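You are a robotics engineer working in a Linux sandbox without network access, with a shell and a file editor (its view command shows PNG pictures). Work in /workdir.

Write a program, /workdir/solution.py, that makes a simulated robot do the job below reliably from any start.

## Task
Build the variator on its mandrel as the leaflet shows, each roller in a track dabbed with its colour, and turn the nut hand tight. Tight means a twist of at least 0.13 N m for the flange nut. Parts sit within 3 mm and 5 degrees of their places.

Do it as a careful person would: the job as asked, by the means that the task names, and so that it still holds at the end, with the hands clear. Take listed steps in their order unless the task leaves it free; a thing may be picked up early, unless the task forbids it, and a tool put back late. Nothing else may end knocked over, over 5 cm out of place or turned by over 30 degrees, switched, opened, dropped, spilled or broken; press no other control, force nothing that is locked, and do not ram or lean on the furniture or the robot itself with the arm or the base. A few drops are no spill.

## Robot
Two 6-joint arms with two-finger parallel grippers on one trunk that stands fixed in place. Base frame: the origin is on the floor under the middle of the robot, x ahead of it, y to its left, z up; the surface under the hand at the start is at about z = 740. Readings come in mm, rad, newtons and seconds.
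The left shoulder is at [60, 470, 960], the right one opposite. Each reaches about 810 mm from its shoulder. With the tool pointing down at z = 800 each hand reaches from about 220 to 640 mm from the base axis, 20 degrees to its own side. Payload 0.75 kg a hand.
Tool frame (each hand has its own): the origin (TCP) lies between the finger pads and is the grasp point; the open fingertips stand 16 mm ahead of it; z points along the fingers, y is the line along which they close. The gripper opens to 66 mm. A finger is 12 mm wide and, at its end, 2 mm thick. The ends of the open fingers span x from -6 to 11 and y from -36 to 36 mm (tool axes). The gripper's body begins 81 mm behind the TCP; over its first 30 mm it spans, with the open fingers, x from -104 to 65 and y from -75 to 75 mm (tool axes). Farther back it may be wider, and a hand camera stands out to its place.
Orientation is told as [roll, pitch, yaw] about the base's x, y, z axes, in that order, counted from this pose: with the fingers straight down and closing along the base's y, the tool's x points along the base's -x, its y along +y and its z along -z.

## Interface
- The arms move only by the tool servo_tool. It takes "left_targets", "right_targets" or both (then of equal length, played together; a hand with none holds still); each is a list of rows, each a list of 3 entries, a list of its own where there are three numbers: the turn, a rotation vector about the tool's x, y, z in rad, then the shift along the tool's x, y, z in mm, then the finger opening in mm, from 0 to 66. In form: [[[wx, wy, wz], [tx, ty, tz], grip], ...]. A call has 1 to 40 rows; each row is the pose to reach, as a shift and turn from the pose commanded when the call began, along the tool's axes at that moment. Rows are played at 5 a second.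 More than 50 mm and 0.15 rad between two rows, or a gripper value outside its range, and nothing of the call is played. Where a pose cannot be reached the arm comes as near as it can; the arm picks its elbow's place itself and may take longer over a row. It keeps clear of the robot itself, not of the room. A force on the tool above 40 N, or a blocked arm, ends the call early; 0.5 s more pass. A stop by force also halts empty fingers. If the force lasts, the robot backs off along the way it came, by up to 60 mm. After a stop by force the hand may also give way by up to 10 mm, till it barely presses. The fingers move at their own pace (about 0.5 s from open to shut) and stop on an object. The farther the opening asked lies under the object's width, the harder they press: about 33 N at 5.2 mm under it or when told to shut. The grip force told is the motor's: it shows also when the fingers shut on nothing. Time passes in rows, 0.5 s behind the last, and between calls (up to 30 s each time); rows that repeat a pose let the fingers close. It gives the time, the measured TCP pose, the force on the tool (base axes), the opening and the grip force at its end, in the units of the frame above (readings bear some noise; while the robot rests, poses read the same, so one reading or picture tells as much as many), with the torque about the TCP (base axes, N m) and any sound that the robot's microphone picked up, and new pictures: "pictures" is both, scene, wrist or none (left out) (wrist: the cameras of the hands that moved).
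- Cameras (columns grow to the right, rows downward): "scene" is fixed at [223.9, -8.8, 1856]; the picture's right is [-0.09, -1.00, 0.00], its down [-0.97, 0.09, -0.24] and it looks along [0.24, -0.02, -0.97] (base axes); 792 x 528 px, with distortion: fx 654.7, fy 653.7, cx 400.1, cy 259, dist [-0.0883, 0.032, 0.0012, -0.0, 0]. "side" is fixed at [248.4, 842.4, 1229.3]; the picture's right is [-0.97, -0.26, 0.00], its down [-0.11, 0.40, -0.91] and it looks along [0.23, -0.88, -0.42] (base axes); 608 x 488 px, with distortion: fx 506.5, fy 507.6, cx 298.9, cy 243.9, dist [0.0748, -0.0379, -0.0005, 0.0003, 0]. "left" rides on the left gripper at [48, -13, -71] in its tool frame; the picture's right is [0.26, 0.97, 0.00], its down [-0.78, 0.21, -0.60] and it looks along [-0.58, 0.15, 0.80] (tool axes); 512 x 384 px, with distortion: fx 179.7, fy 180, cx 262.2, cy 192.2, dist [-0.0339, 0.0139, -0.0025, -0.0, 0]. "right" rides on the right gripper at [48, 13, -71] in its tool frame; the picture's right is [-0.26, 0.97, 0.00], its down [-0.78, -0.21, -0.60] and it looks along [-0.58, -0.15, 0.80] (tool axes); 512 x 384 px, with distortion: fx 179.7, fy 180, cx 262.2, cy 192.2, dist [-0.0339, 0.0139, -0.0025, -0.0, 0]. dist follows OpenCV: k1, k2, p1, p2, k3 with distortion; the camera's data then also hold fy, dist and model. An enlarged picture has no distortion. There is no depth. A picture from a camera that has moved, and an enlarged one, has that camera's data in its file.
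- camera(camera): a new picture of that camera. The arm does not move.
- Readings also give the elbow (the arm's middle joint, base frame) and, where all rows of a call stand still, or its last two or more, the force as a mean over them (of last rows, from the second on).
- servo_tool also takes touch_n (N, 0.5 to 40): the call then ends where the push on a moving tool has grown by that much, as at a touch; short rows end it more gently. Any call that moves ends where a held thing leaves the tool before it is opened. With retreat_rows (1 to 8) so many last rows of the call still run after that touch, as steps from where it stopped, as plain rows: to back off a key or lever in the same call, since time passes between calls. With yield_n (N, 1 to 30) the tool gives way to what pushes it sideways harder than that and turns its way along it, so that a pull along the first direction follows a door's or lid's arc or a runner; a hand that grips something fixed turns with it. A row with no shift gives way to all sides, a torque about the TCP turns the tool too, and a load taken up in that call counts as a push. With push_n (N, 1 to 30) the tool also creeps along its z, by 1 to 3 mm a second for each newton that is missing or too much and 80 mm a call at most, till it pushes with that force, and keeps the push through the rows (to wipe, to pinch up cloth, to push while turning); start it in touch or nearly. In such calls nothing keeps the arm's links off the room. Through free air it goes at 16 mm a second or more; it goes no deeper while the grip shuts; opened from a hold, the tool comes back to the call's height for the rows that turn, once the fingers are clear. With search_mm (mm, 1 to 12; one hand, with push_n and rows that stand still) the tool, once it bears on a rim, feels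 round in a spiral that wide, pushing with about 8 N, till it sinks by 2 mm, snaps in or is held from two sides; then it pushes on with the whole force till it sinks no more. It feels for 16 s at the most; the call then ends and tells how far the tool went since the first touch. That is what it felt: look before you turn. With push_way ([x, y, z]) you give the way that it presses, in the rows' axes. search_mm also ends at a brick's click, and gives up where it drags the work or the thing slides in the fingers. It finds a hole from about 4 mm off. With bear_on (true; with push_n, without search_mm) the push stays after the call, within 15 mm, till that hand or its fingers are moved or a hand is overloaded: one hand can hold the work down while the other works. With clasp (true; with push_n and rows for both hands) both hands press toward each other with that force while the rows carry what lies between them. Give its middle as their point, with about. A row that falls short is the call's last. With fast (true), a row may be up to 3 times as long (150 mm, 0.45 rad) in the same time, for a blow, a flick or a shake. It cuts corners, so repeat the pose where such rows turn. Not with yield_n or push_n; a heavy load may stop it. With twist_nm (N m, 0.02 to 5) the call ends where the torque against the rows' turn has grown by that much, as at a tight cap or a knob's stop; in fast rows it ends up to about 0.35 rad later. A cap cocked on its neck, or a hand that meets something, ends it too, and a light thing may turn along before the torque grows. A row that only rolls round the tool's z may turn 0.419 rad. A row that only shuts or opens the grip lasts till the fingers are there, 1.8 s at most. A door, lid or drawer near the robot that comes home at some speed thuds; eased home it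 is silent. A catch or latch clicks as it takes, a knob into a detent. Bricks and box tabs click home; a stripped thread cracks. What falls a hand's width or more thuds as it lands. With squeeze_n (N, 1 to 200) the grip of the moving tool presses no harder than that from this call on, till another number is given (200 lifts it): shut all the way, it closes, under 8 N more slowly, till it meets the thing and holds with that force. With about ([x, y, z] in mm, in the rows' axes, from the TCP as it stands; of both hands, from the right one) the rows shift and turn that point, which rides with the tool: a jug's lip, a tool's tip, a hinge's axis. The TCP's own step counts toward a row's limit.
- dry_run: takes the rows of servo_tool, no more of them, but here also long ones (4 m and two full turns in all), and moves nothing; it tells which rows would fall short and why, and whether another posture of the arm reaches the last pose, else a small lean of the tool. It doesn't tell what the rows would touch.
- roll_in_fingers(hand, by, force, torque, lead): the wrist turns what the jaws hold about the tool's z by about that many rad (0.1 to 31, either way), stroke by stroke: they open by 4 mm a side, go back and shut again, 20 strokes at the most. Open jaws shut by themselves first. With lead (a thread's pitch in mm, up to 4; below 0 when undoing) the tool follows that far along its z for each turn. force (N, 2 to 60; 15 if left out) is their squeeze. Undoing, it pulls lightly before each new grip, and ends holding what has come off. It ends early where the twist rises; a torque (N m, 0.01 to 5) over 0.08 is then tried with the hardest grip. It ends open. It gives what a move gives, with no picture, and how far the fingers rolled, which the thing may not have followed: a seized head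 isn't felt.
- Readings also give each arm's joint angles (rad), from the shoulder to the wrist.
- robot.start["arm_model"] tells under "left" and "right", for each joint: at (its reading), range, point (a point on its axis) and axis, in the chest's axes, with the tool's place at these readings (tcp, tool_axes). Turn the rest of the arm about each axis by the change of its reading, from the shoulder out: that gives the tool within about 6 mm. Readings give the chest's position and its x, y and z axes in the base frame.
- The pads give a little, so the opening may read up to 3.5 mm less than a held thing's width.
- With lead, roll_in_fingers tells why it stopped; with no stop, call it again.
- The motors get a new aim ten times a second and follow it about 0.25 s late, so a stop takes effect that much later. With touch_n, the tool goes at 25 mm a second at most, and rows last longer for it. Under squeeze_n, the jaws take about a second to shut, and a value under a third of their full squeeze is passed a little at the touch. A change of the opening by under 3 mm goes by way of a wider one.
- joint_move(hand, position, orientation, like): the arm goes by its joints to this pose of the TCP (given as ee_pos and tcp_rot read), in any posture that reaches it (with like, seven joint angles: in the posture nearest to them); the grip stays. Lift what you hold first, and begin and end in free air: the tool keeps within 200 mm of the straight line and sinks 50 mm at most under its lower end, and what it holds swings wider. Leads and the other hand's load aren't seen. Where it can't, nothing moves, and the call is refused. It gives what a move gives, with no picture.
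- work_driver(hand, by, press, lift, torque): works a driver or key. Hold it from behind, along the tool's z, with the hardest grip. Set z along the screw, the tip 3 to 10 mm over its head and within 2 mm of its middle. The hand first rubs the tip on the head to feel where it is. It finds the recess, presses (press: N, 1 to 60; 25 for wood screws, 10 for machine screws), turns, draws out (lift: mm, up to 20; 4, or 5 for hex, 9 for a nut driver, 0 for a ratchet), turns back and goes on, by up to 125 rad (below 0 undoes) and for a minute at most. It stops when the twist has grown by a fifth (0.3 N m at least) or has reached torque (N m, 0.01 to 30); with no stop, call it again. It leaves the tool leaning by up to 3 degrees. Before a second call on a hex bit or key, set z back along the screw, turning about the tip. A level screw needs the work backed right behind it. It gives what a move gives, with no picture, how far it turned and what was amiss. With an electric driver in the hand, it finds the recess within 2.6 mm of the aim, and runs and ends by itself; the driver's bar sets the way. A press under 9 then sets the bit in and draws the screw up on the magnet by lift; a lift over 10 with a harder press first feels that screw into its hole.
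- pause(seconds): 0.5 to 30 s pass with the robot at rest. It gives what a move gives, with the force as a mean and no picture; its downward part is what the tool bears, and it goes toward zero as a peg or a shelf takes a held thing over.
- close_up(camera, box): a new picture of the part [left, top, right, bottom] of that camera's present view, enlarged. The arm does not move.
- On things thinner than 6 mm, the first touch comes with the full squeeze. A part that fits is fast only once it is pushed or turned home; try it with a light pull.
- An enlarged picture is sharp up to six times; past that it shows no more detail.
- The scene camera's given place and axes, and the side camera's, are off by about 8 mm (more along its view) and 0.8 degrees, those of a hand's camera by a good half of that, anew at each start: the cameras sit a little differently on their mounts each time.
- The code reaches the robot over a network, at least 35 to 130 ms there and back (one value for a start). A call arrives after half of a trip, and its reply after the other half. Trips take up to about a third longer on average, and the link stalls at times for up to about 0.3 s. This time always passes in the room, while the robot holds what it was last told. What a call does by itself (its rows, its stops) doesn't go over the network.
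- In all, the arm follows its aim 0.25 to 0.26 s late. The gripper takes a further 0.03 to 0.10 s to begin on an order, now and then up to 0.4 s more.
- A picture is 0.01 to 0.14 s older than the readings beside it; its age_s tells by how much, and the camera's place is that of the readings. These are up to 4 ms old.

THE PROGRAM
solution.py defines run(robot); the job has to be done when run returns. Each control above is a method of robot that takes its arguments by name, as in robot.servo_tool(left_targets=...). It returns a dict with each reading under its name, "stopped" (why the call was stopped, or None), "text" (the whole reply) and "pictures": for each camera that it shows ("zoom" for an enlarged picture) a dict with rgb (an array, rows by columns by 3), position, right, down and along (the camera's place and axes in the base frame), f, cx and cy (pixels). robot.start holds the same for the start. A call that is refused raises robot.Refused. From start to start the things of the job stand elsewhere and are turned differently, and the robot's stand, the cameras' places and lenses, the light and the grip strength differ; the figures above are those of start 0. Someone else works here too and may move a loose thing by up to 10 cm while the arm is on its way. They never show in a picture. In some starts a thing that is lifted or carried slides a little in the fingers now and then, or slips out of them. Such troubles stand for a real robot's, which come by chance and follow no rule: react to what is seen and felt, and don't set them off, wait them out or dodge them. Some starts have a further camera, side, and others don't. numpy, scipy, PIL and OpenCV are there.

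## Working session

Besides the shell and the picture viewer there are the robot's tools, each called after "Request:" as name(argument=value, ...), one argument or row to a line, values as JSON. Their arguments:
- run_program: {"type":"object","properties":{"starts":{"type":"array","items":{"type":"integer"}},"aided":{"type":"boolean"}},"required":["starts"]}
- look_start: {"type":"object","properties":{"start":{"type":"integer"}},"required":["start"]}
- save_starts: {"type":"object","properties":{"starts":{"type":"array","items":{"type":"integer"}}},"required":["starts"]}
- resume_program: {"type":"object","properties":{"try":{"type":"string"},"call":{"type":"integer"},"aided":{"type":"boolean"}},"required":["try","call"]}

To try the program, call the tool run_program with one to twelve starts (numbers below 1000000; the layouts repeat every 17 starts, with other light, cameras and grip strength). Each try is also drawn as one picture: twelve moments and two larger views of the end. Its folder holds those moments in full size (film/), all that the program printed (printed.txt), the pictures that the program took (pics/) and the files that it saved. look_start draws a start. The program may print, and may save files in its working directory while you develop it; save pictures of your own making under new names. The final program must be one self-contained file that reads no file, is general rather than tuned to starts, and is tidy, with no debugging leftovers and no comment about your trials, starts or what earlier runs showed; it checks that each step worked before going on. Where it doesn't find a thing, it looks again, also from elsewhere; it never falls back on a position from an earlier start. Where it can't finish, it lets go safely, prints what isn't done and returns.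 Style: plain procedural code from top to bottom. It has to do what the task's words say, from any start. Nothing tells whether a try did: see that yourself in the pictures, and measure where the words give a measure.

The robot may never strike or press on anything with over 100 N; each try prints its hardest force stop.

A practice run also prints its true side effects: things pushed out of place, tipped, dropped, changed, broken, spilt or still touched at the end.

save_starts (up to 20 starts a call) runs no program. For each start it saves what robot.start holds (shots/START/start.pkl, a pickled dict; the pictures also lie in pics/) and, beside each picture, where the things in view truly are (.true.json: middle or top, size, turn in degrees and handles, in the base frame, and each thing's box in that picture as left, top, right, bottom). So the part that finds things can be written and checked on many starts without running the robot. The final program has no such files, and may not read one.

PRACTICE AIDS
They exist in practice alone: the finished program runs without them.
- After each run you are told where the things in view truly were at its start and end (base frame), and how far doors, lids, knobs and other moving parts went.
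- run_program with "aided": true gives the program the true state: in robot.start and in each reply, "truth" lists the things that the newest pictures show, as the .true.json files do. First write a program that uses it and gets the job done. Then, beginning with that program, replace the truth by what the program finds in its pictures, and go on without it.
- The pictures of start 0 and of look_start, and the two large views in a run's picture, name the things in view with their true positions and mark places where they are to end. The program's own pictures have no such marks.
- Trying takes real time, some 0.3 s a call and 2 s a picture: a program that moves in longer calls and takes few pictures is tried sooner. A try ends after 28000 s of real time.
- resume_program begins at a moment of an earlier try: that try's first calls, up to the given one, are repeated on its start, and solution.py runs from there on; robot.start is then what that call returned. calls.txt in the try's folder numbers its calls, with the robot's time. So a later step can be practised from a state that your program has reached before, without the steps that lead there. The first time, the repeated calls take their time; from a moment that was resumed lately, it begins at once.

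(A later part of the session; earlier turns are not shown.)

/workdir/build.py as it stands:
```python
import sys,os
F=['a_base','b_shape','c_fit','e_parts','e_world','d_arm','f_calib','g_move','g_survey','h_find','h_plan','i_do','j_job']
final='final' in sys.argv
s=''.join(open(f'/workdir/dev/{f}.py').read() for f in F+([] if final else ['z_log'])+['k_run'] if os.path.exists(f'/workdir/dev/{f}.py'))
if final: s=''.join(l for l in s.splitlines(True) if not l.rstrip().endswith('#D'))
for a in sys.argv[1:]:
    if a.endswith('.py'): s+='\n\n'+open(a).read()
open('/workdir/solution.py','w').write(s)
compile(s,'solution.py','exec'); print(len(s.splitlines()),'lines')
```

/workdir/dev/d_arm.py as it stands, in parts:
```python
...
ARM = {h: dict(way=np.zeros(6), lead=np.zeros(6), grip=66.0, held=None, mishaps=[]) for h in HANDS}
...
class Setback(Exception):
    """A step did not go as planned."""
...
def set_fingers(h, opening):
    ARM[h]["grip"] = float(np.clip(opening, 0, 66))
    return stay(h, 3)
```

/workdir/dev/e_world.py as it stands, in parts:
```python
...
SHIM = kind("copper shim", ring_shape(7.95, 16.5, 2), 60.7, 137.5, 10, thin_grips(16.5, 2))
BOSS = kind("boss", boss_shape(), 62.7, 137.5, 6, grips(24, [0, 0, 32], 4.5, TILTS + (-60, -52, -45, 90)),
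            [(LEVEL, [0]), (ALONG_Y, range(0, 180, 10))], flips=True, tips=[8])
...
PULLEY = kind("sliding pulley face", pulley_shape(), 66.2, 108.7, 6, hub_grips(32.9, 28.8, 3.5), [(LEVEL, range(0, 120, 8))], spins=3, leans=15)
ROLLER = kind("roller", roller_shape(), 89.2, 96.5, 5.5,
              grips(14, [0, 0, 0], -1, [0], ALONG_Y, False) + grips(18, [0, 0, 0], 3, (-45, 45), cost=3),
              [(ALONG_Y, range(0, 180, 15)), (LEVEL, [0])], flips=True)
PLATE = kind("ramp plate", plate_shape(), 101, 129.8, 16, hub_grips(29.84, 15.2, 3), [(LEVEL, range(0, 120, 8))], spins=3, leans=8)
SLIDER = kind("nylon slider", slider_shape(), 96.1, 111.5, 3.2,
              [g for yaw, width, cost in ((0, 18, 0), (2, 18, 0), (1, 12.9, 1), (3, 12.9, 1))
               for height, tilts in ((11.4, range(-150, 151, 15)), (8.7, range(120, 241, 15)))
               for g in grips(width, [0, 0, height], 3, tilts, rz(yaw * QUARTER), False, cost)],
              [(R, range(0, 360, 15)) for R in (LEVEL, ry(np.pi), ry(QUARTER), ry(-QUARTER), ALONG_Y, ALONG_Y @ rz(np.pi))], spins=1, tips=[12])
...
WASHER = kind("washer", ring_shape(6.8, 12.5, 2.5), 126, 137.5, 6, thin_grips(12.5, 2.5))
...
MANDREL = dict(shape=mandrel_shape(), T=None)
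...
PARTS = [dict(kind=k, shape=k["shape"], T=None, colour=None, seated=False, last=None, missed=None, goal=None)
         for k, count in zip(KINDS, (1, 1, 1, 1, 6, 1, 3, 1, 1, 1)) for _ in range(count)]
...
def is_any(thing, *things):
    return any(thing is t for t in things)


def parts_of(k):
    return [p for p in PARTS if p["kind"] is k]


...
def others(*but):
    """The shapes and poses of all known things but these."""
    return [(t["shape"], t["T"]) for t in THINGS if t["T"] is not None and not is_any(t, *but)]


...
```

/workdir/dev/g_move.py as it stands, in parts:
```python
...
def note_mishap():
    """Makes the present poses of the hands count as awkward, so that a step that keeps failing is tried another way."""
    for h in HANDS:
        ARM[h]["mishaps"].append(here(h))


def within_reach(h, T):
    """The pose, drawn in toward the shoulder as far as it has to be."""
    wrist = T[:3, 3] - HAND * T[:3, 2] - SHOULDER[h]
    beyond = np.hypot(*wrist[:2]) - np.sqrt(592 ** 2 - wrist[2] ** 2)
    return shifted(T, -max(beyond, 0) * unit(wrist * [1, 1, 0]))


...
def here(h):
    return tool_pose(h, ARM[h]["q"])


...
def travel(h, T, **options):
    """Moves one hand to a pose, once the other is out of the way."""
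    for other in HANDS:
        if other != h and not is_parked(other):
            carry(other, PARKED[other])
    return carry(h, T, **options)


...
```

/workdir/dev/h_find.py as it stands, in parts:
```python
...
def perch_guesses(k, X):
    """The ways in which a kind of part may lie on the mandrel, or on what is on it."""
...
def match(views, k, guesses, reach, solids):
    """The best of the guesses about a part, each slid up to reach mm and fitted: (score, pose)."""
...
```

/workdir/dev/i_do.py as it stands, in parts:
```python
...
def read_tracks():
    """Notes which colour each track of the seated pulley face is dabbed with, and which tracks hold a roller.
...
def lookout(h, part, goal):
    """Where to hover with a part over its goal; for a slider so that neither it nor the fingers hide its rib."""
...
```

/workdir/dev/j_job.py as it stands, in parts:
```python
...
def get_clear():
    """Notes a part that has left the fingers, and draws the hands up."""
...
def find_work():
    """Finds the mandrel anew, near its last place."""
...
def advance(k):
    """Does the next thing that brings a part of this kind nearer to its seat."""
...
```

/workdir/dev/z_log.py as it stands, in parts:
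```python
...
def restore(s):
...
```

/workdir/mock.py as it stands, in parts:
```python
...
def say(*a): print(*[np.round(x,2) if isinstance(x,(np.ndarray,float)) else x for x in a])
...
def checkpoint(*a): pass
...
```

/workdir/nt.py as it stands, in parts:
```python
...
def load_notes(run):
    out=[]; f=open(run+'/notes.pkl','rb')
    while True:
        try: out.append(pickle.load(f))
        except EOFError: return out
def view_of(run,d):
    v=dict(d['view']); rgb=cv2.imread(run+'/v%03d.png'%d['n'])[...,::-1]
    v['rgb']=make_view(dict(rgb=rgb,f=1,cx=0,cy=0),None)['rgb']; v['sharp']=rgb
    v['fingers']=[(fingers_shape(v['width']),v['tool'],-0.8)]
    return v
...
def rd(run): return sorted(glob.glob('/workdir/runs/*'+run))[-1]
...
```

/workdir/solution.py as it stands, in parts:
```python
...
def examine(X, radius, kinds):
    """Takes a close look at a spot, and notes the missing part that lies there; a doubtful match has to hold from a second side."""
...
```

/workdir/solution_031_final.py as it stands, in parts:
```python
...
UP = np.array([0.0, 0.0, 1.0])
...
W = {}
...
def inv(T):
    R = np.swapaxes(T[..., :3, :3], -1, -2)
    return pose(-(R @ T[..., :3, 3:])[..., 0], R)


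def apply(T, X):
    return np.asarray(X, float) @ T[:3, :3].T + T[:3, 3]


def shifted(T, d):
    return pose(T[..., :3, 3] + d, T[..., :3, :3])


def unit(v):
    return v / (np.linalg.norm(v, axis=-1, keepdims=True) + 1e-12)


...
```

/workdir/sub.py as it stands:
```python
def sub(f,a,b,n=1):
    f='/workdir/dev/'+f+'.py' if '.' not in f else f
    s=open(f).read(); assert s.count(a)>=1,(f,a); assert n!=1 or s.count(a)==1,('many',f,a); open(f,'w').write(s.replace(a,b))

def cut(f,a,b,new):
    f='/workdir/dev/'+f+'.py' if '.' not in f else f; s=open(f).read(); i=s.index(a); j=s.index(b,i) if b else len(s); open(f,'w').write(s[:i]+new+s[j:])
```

```bash
cd /workdir; python3 - <<'E'
from sub import sub
sub('j_job','(k is PLATE and counted != 6)','(k is PLATE and counted != len(parts_of(ROLLER)))')
E
cat > x6.py <<'E'
_fit_on, _advance, _survey = fit_on, advance, survey
RNG = None


def fit_on(part, leg):
    h, k = leg["hand"], part["kind"]
    if part.get("dropped") or is_any(k, PULLEY, PLATE):
        return _fit_on(part, leg)
    part["dropped"], part["goal"] = True, leg["to"]
    T = lookout(h, part, leg["to"])
    back = unit((here(h)[:3, 3] - T[:3, 3]) * [1, 1, 0])
    d = RNG.choice([15, 30, 50, 75, 110, 130]) if k is not BOSS else RNG.choice([75, 110, 130])
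    if k is SHIM:
        d = RNG.choice([30, 110, 130])
    travel(h, within_reach(h, shifted(T, d * back + 15 * UP * (d > 20))))
    set_fingers(h, ARM[h]["width"] + 5)
    tips = apply(here(h), [3.7, 0, 15.2])
    say("DROPPED", k["name"], d, tips)
    part.update(T=None, last=tips)
    ARM[h]["held"] = None
    raise Setback("dropped")


def build():
    fails = {}
    for _ in range(150):
        part = next((p for p in PARTS if not p["seated"]), None)
        if part is None or W["time"] > 1700:
            return
        k = part["kind"]
        checkpoint(k["name"])
        try:
            find_work() if W.get("work in doubt") else advance(k)
        except Setback as setback:
            say("SETBACK", setback)
            fails[k["name"]] = fails.get(k["name"], 0) + 1 + ("not found" in str(setback)) + ("no way" in str(setback))
            if k is ROLLER:
                parts_of(PULLEY)[0]["counted"] = None
            note_mishap()
            get_clear()
            if fails[k["name"]] > 2 + is_any(k, BOSS, PULLEY, PLATE) and not any(a["held"] for a in ARM.values()):
                say("GIVEN UP", k["name"])
                if is_any(k, BOSS, PULLEY, PLATE):
                    return
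                PARTS[:] = [p for p in PARTS if p is not part]
                parts_of(PULLEY)[0]["counted"] = len(parts_of(ROLLER))


def survey():
    global RNG
    RNG = np.random.default_rng(int(abs(ARM["left"]["q"]).sum() * 1e5))
    _survey()
    for k in (ROLLER, SLIDER):
        keep = min((p for p in parts_of(k) if p["T"] is not None), key=lambda p: np.linalg.norm(p["T"][:3, 3] - MANDREL["T"][:3, 3]))
        PARTS[:] = [p for p in PARTS if p["kind"] is not k or p is keep]
E
python3 build.py x6.py; sed -n 1,60p mock.py
```

```text
2418 lines
from p2 import *
import dv
exec(compile(open('/workdir/dev/j_job.py').read(),'dev/j_job.py','exec'),dv.__dict__)
from dv import tighten,advance
def say(*a): print(*[np.round(x,2) if isinstance(x,(np.ndarray,float)) else x for x in a])
def note(*a,**k): pass
def checkpoint(*a): pass
dv.say=say; dv.note=note; dv.checkpoint=checkpoint
class Mock:
    Refused=ValueError; t=0; calls=0
    def __init__(s): s.cmd={h:forward(h,ARM[h]['q']+lag(ARM[h]['q'],0)) for h in HANDS}; s.w={h:ARM[h]['width'] for h in HANDS}; s.obj=16.; s.floor=750; s.stop=None
    def servo_tool(s,**k):
        r=dict(stopped=None)
        for h in HANDS:
            rows=k.get(h+'_targets')
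            if rows:
                assert len(rows)<=40; last=np.eye(4)
                for w,t,g in rows:
                    D=pose(t,turn(w)); d=inv(last)@D; assert np.linalg.norm(d[:3,3])<=50 and np.linalg.norm(rotvec(d[:3,:3]))<=0.15,d; last=D
                s.t+=0.2*len(rows)+0.5
                if 'twist_nm' in k and s.stop and s.stop(): r['stopped']='torque'; D=np.eye(4)
                s.cmd[h]=s.cmd[h]@D; s.w[h]=max(g,s.obj)
                if 'push_n' in k:
                    way=s.cmd[h][:3,:3]@k['push_way']; room=max(apply(tool_pose(h,ARM[h]['q']),[3.7,0,15])[2]-s.floor,0)
                    s.cmd[h]=shifted(s.cmd[h],way*min(3.1*len(rows)-1.8,room))
            q=inverse(h,s.cmd[h]); q=q-lag(q,ARM[h]['way']); T=forward(h,q)
            r.update({h+'_ee_pos':T[:3,3],h+'_tcp_rot':Rotation.from_matrix(T[:3,:3]@DOWN.T).as_euler('xyz'),h+'_width':s.w[h],h+'_ft_force':[0,0,0],h+'_wrist_torque':[0,0,0]})
        return r
if __name__=='__main__':
    for run in ('030_start85','030_start93'):
        load_ck(rd(run)); W['tight']=False; R=W['robot']=Mock(); nut=parts_of(NUT)[0]; nut['T'][2,3]=MANDREL['T'][2,3]+131
        dv.see_work=lambda h:None
        dv.see_nut=see_nut=lambda h: nut['T'][2,3]-MANDREL['T'][2,3]
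        R.stop=lambda: see_nut(0)<128.8
        tighten(); print(W['tight'],R.t)
    load_ck(rd('030_start88')); R=W['robot']=Mock(); R.obj=ARM['right']['width']; R.floor=775; p=ARM['right']['held']; p['origin']=np.array([400,0,745.]); p['unseen']=0
    t=time.process_time(); put_down('right'); print(p['T'],p['last'],time.process_time()-t); withdraw() if 0 else None
    setup(11); seat_before(SLIDER); R=W['robot']=Mock(); R.obj=18; R.floor=748
    dv.see_loose=lambda h,p:0
    p=parts_of(SLIDER)[1]; m=plan_fetch(p); pick(p,m); advance(SLIDER); print(p['T'],p['last'])
```

```bash
cd /workdir; cat > /tmp/a.py <<'E'
import sys; sys.path.insert(0,'/workdir')
import nt, dv
from nt import *
run=rd('032_start126'); restore(pickle.load(open(run+'/ck0411.pkl','rb')))
N={d['n']:d for d in load_notes(run)}
V=[view_of(run,N[n]) for n in (116,114,116,114)]
dv.say=lambda *a: print(*a); dv.note=lambda *a,**k: None
def gts(X,d,earlier,low=0): earlier.append(0); gts.n=len(earlier)-1; return 'left'
dv.go_to_see=gts; dv.see_work=lambda h: V[gts.n]
show=lambda: print([(p['colour'],p['seated'],None if p['T'] is None else np.round(np.degrees(np.arctan2(*(p['T']-MANDREL['T'])[1::-1,3])))) for p in parts_of(ROLLER)])
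show(); read_tracks(); show(); print(parts_of(PULLEY)[0]['counted'])
for k in (ROLLER,SLIDER,WASHER):
    t=time.process_time(); G=perch_guesses(k,apply(MANDREL['T'],[0,0,60])); s,T=match([V[0]],k,G,20,others()); print(k['name'],len(G),s,apply(inv(MANDREL['T']),T[:3,3]),time.process_time()-t)
print(sorted(set(np.round([T[2,3]-740 for T in G]))))
E
python3 /tmp/a.py
```

```text
[('yellow', True, np.float64(-66.0)), ('yellow', True, np.float64(175.0)), ('yellow', False, np.float64(-122.0)), ('blue', True, np.float64(-3.0)), ('blue', True, np.float64(-126.0)), ('blue', True, np.float64(114.0))]
tracks [-1.18  1.   -1.01  0.97 -1.38  1.04] [ 0.    0.97 -1.    0.93 -1.3   0.91]
[('yellow', True, np.float64(-66.0)), ('yellow', True, np.float64(56.0)), ('yellow', False, np.float64(-122.0)), ('blue', True, np.float64(-127.0)), ('blue', True, np.float64(-4.0)), ('blue', True, np.float64(115.0))]
5
roller 312 0.09485069683399613 [-17.71 -22.67  97.54] 1.371567492
nylon slider 3456 0.029048549768065385 [34.16 42.85 21.12] 9.136216248
washer 24 0.03719244858792675 [-5.4  38.81 78.59] 0.25318730500000086
[np.float64(15.0), np.float64(79.0), np.float64(88.0), np.float64(91.0), np.float64(94.0), np.float64(96.0), np.float64(97.0), np.float64(102.0)]
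```

Request:
run_program(
  starts=[136,137,139,143,149,152],
  aided=true,
)

```text
start 136: the program ran to its end; ended at 711 s after 462 calls; force stops 1, the hardest at 40 N; side effects: none; picture: runs/033_start136/film.png
truly, at the start (base frame, mm): variator mandrel middle [533.0, 18.0, 809.0], turned -151.0 degrees; copper shim middle [374.0, 309.0, 758.0], turned -86.0 degrees; pulley boss middle [537.0, 346.0, 772.0], turned 48.0 degrees; red restrictor ring middle [384.0, 170.0, 759.0], turned -86.0 degrees; sliding pulley face middle [593.0, 228.0, 771.0], turned -95.0 degrees; yellow roller middle [383.0, -160.0, 758.0], turned -180.0 degrees; blue roller middle [428.0, -160.0, 758.0], turned -180.0 degrees; yellow roller middle [383.0, -208.0, 758.0], turned -180.0 degrees; blue roller middle [428.0, -208.0, 758.0], turned -180.0 degrees; yellow roller middle [383.0, -256.0, 758.0], turned -180.0 degrees; blue roller middle [428.0, -256.0, 758.0], turned -180.0 degrees; ramp plate middle [366.0, -383.0, 754.0], turned 72.0 degrees; nylon slider middle [600.0, -388.0, 747.0], turned 100.0 degrees; nylon slider middle [311.0, -89.0, 747.0], turned 126.0 degrees; nylon slider middle [563.0, -363.0, 747.0], turned -116.0 degrees; starter gear middle [533.0, -298.0, 758.0], turned -90.0 degrees
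truly, at the end (base frame, mm): variator mandrel middle [533.0, 18.0, 809.0], turned -151.0 degrees; copper shim middle [473.0, 75.0, 741.0], turned 60.0 degrees; pulley boss middle [533.0, 18.0, 824.0], turned -92.0 degrees; red restrictor ring middle [476.0, 76.0, 751.0], turned -178.0 degrees; sliding pulley face middle [532.0, 18.0, 823.0], turned -152.0 degrees; yellow roller middle [383.0, -160.0, 758.0], turned -180.0 degrees; blue roller middle [428.0, -160.0, 758.0], turned -180.0 degrees; yellow roller middle [383.0, -208.0, 758.0], turned -180.0 degrees; blue roller middle [428.0, -208.0, 758.0], turned -180.0 degrees; yellow roller middle [383.0, -256.0, 758.0], turned -180.0 degrees; blue roller middle [428.0, -256.0, 758.0], turned -180.0 degrees; ramp plate middle [366.0, -383.0, 754.0], turned 72.0 degrees; nylon slider middle [600.0, -388.0, 747.0], turned 100.0 degrees; nylon slider middle [311.0, -89.0, 747.0], turned 126.0 degrees; nylon slider middle [563.0, -363.0, 747.0], turned -116.0 degrees; starter gear middle [533.0, -298.0, 758.0], turned -90.0 degrees
Not done: sliding pulley face, roller, ramp plate, nylon slider, starter gear, washer, flange nut, tightening the nut

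start 137: the program ran to its end; ended at 876 s after 598 calls; force stops 0; side effects: none; picture: runs/033_start137/film.png
truly, at the start (base frame, mm): variator mandrel middle [652.0, 136.0, 809.0], turned 91.0 degrees; copper shim middle [431.0, 468.0, 758.0], turned -89.0 degrees; pulley boss middle [527.0, 197.0, 763.0], turned -114.0 degrees; red restrictor ring middle [435.0, 328.0, 759.0], turned -89.0 degrees; sliding pulley face middle [480.0, 68.0, 762.0], turned 163.0 degrees; yellow roller middle [448.0, -83.0, 758.0], turned -177.0 degrees; blue roller middle [493.0, -81.0, 758.0], turned -177.0 degrees; yellow roller middle [450.0, -131.0, 758.0], turned -177.0 degrees; blue roller middle [495.0, -129.0, 758.0], turned -177.0 degrees; yellow roller middle [452.0, -179.0, 758.0], turned -177.0 degrees; blue roller middle [497.0, -177.0, 758.0], turned -177.0 degrees; ramp plate middle [641.0, -33.0, 758.0], turned 38.0 degrees; nylon slider middle [397.0, -133.0, 746.0], turned 34.0 degrees; nylon slider middle [727.0, -201.0, 747.0], turned 53.0 degrees; nylon slider middle [386.0, -93.0, 746.0], turned -172.0 degrees; starter gear middle [603.0, -215.0, 758.0], turned -87.0 degrees
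truly, at the end (base frame, mm): variator mandrel middle [652.0, 136.0, 809.0], turned 91.0 degrees; copper shim middle [652.0, 136.0, 802.0], turned 61.0 degrees; pulley boss middle [652.0, 136.0, 826.0], turned -77.0 degrees; red restrictor ring middle [597.0, 190.0, 758.0], turned 151.0 degrees; sliding pulley face middle [652.0, 136.0, 825.0], turned 91.0 degrees; yellow roller middle [448.0, -83.0, 758.0], turned -177.0 degrees; blue roller middle [493.0, -81.0, 758.0], turned -177.0 degrees; yellow roller middle [450.0, -131.0, 758.0], turned -177.0 degrees; blue roller middle [495.0, -129.0, 758.0], turned -177.0 degrees; yellow roller middle [452.0, -179.0, 758.0], turned -177.0 degrees; blue roller middle [497.0, -177.0, 758.0], turned -177.0 degrees; ramp plate middle [641.0, -33.0, 758.0], turned 38.0 degrees; nylon slider middle [397.0, -133.0, 746.0], turned 34.0 degrees; nylon slider middle [727.0, -201.0, 747.0], turned 53.0 degrees; nylon slider middle [386.0, -93.0, 746.0], turned -172.0 degrees; starter gear middle [603.0, -215.0, 758.0], turned -87.0 degrees
Not done: sliding pulley face, roller, ramp plate, nylon slider, starter gear, washer, flange nut, tightening the nut

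start 139: the program ran to its end; ended at 1080 s after 673 calls; force stops 0; side effects: none; picture: runs/033_start139/film.png
truly, at the start (base frame, mm): variator mandrel middle [376.0, 126.0, 809.0], turned -177.0 degrees; copper shim middle [370.0, 460.0, 758.0], turned -98.0 degrees; pulley boss middle [422.0, 319.0, 772.0], turned -45.0 degrees; red restrictor ring middle [351.0, 321.0, 759.0], turned -98.0 degrees; sliding pulley face middle [526.0, 409.0, 771.0], turned 167.0 degrees; yellow roller middle [339.0, -77.0, 758.0], turned 4.0 degrees; blue roller middle [383.0, -74.0, 758.0], turned 4.0 degrees; yellow roller middle [342.0, -125.0, 758.0], turned 4.0 degrees; blue roller middle [387.0, -122.0, 758.0], turned 4.0 degrees; yellow roller middle [345.0, -173.0, 758.0], turned 4.0 degrees; blue roller middle [390.0, -170.0, 758.0], turned 4.0 degrees; ramp plate middle [612.0, -226.0, 755.0], turned 89.0 degrees; nylon slider middle [267.0, -74.0, 747.0], turned 152.0 degrees; nylon slider middle [459.0, 13.0, 747.0], turned 78.0 degrees; nylon slider middle [442.0, -38.0, 756.0], turned 13.0 degrees; starter gear middle [499.0, -204.0, 758.0], turned -86.0 degrees
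truly, at the end (base frame, mm): variator mandrel middle [376.0, 126.0, 809.0], turned -177.0 degrees; copper shim middle [375.0, 126.0, 802.0], turned -128.0 degrees; pulley boss middle [375.0, 126.0, 826.0], turned -135.0 degrees; red restrictor ring middle [375.0, 126.0, 805.0], turned -84.0 degrees; sliding pulley face middle [375.0, 126.0, 829.0], turned 137.0 degrees; yellow roller middle [338.0, -77.0, 758.0], turned 4.0 degrees; blue roller middle [349.0, -13.0, 747.0], turned -34.0 degrees; yellow roller middle [341.0, -125.0, 758.0], turned 4.0 degrees; blue roller middle [386.0, -122.0, 758.0], turned 4.0 degrees; yellow roller middle [344.0, -173.0, 758.0], turned 4.0 degrees; blue roller middle [389.0, -170.0, 758.0], turned 4.0 degrees; ramp plate middle [376.0, 126.0, 850.0], turned 138.0 degrees; nylon slider middle [267.0, -74.0, 747.0], turned 152.0 degrees; nylon slider middle [343.0, 155.0, 844.0], turned 137.0 degrees; nylon slider middle [441.0, -38.0, 756.0], turned 13.0 degrees; starter gear middle [391.0, 95.0, 852.0], turned -142.0 degrees
Not done: tightening the nut

start 143: the program ran to its end; ended at 683 s after 409 calls; force stops 0; side effects: none; picture: runs/033_start143/film.png
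truly, at the start (base frame, mm): variator mandrel middle [505.0, 27.0, 809.0], turned -99.0 degrees; copper shim middle [353.0, 382.0, 758.0], turned -90.0 degrees; pulley boss middle [418.0, 454.0, 763.0], turned -46.0 degrees; red restrictor ring middle [353.0, 242.0, 759.0], turned -90.0 degrees; sliding pulley face middle [454.0, 187.0, 768.0], turned -98.0 degrees; yellow roller middle [332.0, -148.0, 758.0], turned -176.0 degrees; blue roller middle [377.0, -144.0, 758.0], turned -176.0 degrees; yellow roller middle [335.0, -195.0, 758.0], turned -176.0 degrees; blue roller middle [380.0, -192.0, 758.0], turned -176.0 degrees; yellow roller middle [338.0, -243.0, 758.0], turned -176.0 degrees; blue roller middle [383.0, -240.0, 758.0], turned -176.0 degrees; ramp plate middle [480.0, -165.0, 764.0], turned -86.0 degrees; nylon slider middle [649.0, -277.0, 747.0], turned 1.0 degrees; nylon slider middle [610.0, -183.0, 747.0], turned 62.0 degrees; nylon slider middle [548.0, -307.0, 756.0], turned 67.0 degrees; starter gear middle [491.0, -275.0, 758.0], turned -86.0 degrees
truly, at the end (base frame, mm): variator mandrel middle [505.0, 27.0, 809.0], turned -99.0 degrees; copper shim middle [467.0, 141.0, 763.0], turned 97.0 degrees; pulley boss middle [476.0, 97.0, 768.0], turned -32.0 degrees; red restrictor ring middle [353.0, 242.0, 759.0], turned -90.0 degrees; sliding pulley face middle [453.0, 174.0, 765.0], turned -98.0 degrees; yellow roller middle [332.0, -148.0, 758.0], turned -176.0 degrees; blue roller middle [377.0, -144.0, 758.0], turned -176.0 degrees; yellow roller middle [335.0, -195.0, 758.0], turned -176.0 degrees; blue roller middle [380.0, -192.0, 758.0], turned -176.0 degrees; yellow roller middle [338.0, -243.0, 758.0], turned -176.0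 degrees; blue roller middle [383.0, -240.0, 758.0], turned -176.0 degrees; ramp plate middle [480.0, -165.0, 764.0], turned -86.0 degrees; nylon slider middle [649.0, -277.0, 747.0], turned 1.0 degrees; nylon slider middle [610.0, -183.0, 747.0], turned 62.0 degrees; nylon slider middle [548.0, -307.0, 756.0], turned 67.0 degrees; starter gear middle [491.0, -275.0, 758.0], turned -86.0 degrees
Not done: boss, red ring, sliding pulley face, roller, ramp plate, nylon slider, starter gear, washer, flange nut, tightening the nut

start 149: the program ran to its end; ended at 1144 s after 731 calls; force stops 0; side effects: none; picture: runs/033_start149/film.png
truly, at the start (base frame, mm): variator mandrel middle [358.0, 22.0, 809.0], turned 1.0 degrees; copper shim middle [381.0, 330.0, 758.0], turned -101.0 degrees; pulley boss middle [413.0, 234.0, 772.0], turned 172.0 degrees; red restrictor ring middle [353.0, 193.0, 759.0], turned -101.0 degrees; sliding pulley face middle [550.0, 175.0, 771.0], turned 56.0 degrees; yellow roller middle [347.0, -152.0, 758.0], turned 172.0 degrees; blue roller middle [391.0, -158.0, 758.0], turned 172.0 degrees; yellow roller middle [340.0, -199.0, 758.0], turned 172.0 degrees; blue roller middle [384.0, -206.0, 758.0], turned 172.0 degrees; yellow roller middle [333.0, -247.0, 758.0], turned 172.0 degrees; blue roller middle [377.0, -253.0, 758.0], turned 172.0 degrees; ramp plate middle [488.0, -201.0, 764.0], turned -98.0 degrees; nylon slider middle [631.0, -281.0, 747.0], turned -13.0 degrees; nylon slider middle [411.0, -277.0, 756.0], turned 29.0 degrees; nylon slider middle [564.0, -288.0, 756.0], turned -177.0 degrees; starter gear middle [475.0, -310.0, 758.0], turned -98.0 degrees
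truly, at the end (base frame, mm): variator mandrel middle [358.0, 22.0, 809.0], turned 1.0 degrees; copper shim middle [358.0, 21.0, 802.0], turned -73.0 degrees; pulley boss middle [358.0, 21.0, 826.0], turned -158.0 degrees; red restrictor ring middle [359.0, 21.0, 805.0], turned 72.0 degrees; sliding pulley face middle [358.0, 21.0, 829.0], turned 27.0 degrees; yellow roller middle [328.0, 22.0, 829.0], turned -179.0 degrees; blue roller middle [391.0, -159.0, 758.0], turned 171.0 degrees; yellow roller middle [339.0, -199.0, 758.0], turned 171.0 degrees; blue roller middle [384.0, -206.0, 758.0], turned 171.0 degrees; yellow roller middle [332.0, -246.0, 758.0], turned 171.0 degrees; blue roller middle [376.0, -253.0, 758.0], turned 171.0 degrees; ramp plate middle [358.0, 22.0, 850.0], turned -92.0 degrees; nylon slider middle [631.0, -281.0, 747.0], turned -13.0 degrees; nylon slider middle [356.0, -23.0, 844.0], turned -93.0 degrees; nylon slider middle [563.0, -289.0, 756.0], turned -177.0 degrees; starter gear middle [387.0, -23.0, 846.0], turned -50.0 degrees
Not done: tightening the nut

start 152: the program ran to its end; ended at 767 s after 509 calls; force stops 0; side effects: none; picture: runs/033_start152/film.png
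truly, at the start (base frame, mm): variator mandrel middle [529.0, -37.0, 809.0], turned -68.0 degrees; copper shim middle [392.0, 278.0, 758.0], turned -89.0 degrees; pulley boss middle [393.0, 352.0, 763.0], turned -21.0 degrees; red restrictor ring middle [394.0, 138.0, 759.0], turned -89.0 degrees; sliding pulley face middle [564.0, 267.0, 771.0], turned -99.0 degrees; yellow roller middle [329.0, -241.0, 758.0], turned -175.0 degrees; blue roller middle [374.0, -237.0, 758.0], turned -175.0 degrees; yellow roller middle [333.0, -289.0, 758.0], turned -175.0 degrees; blue roller middle [378.0, -285.0, 758.0], turned -175.0 degrees; yellow roller middle [337.0, -337.0, 758.0], turned -175.0 degrees; blue roller middle [382.0, -333.0, 758.0], turned -175.0 degrees; ramp plate middle [616.0, -336.0, 754.0], turned -79.0 degrees; nylon slider middle [567.0, -184.0, 756.0], turned 102.0 degrees; nylon slider middle [413.0, -63.0, 747.0], turned -64.0 degrees; nylon slider middle [366.0, -135.0, 747.0], turned -112.0 degrees; starter gear middle [490.0, -366.0, 758.0], turned -85.0 degrees
truly, at the end (base frame, mm): variator mandrel middle [529.0, -37.0, 809.0], turned -68.0 degrees; copper shim middle [530.0, -38.0, 802.0], turned 143.0 degrees; pulley boss middle [529.0, -37.0, 826.0], turned -140.0 degrees; red restrictor ring middle [443.0, -309.0, 765.0], turned 173.0 degrees; sliding pulley face middle [529.0, -37.0, 825.0], turned 158.0 degrees; yellow roller middle [329.0, -241.0, 758.0], turned -175.0 degrees; blue roller middle [374.0, -237.0, 758.0], turned -175.0 degrees; yellow roller middle [333.0, -289.0, 758.0], turned -175.0 degrees; blue roller middle [378.0, -285.0, 758.0], turned -175.0 degrees; yellow roller middle [338.0, -337.0, 758.0], turned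 -175.0 degrees; blue roller middle [382.0, -333.0, 758.0], turned -175.0 degrees; ramp plate middle [616.0, -336.0, 754.0], turned -79.0 degrees; nylon slider middle [567.0, -184.0, 756.0], turned 102.0 degrees; nylon slider middle [413.0, -63.0, 747.0], turned -64.0 degrees; nylon slider middle [366.0, -135.0, 747.0], turned -112.0 degrees; starter gear middle [490.0, -366.0, 758.0], turned -85.0 degrees
Not done: sliding pulley face, roller, ramp plate, nylon slider, starter gear, washer, flange nut, tightening the nut
```

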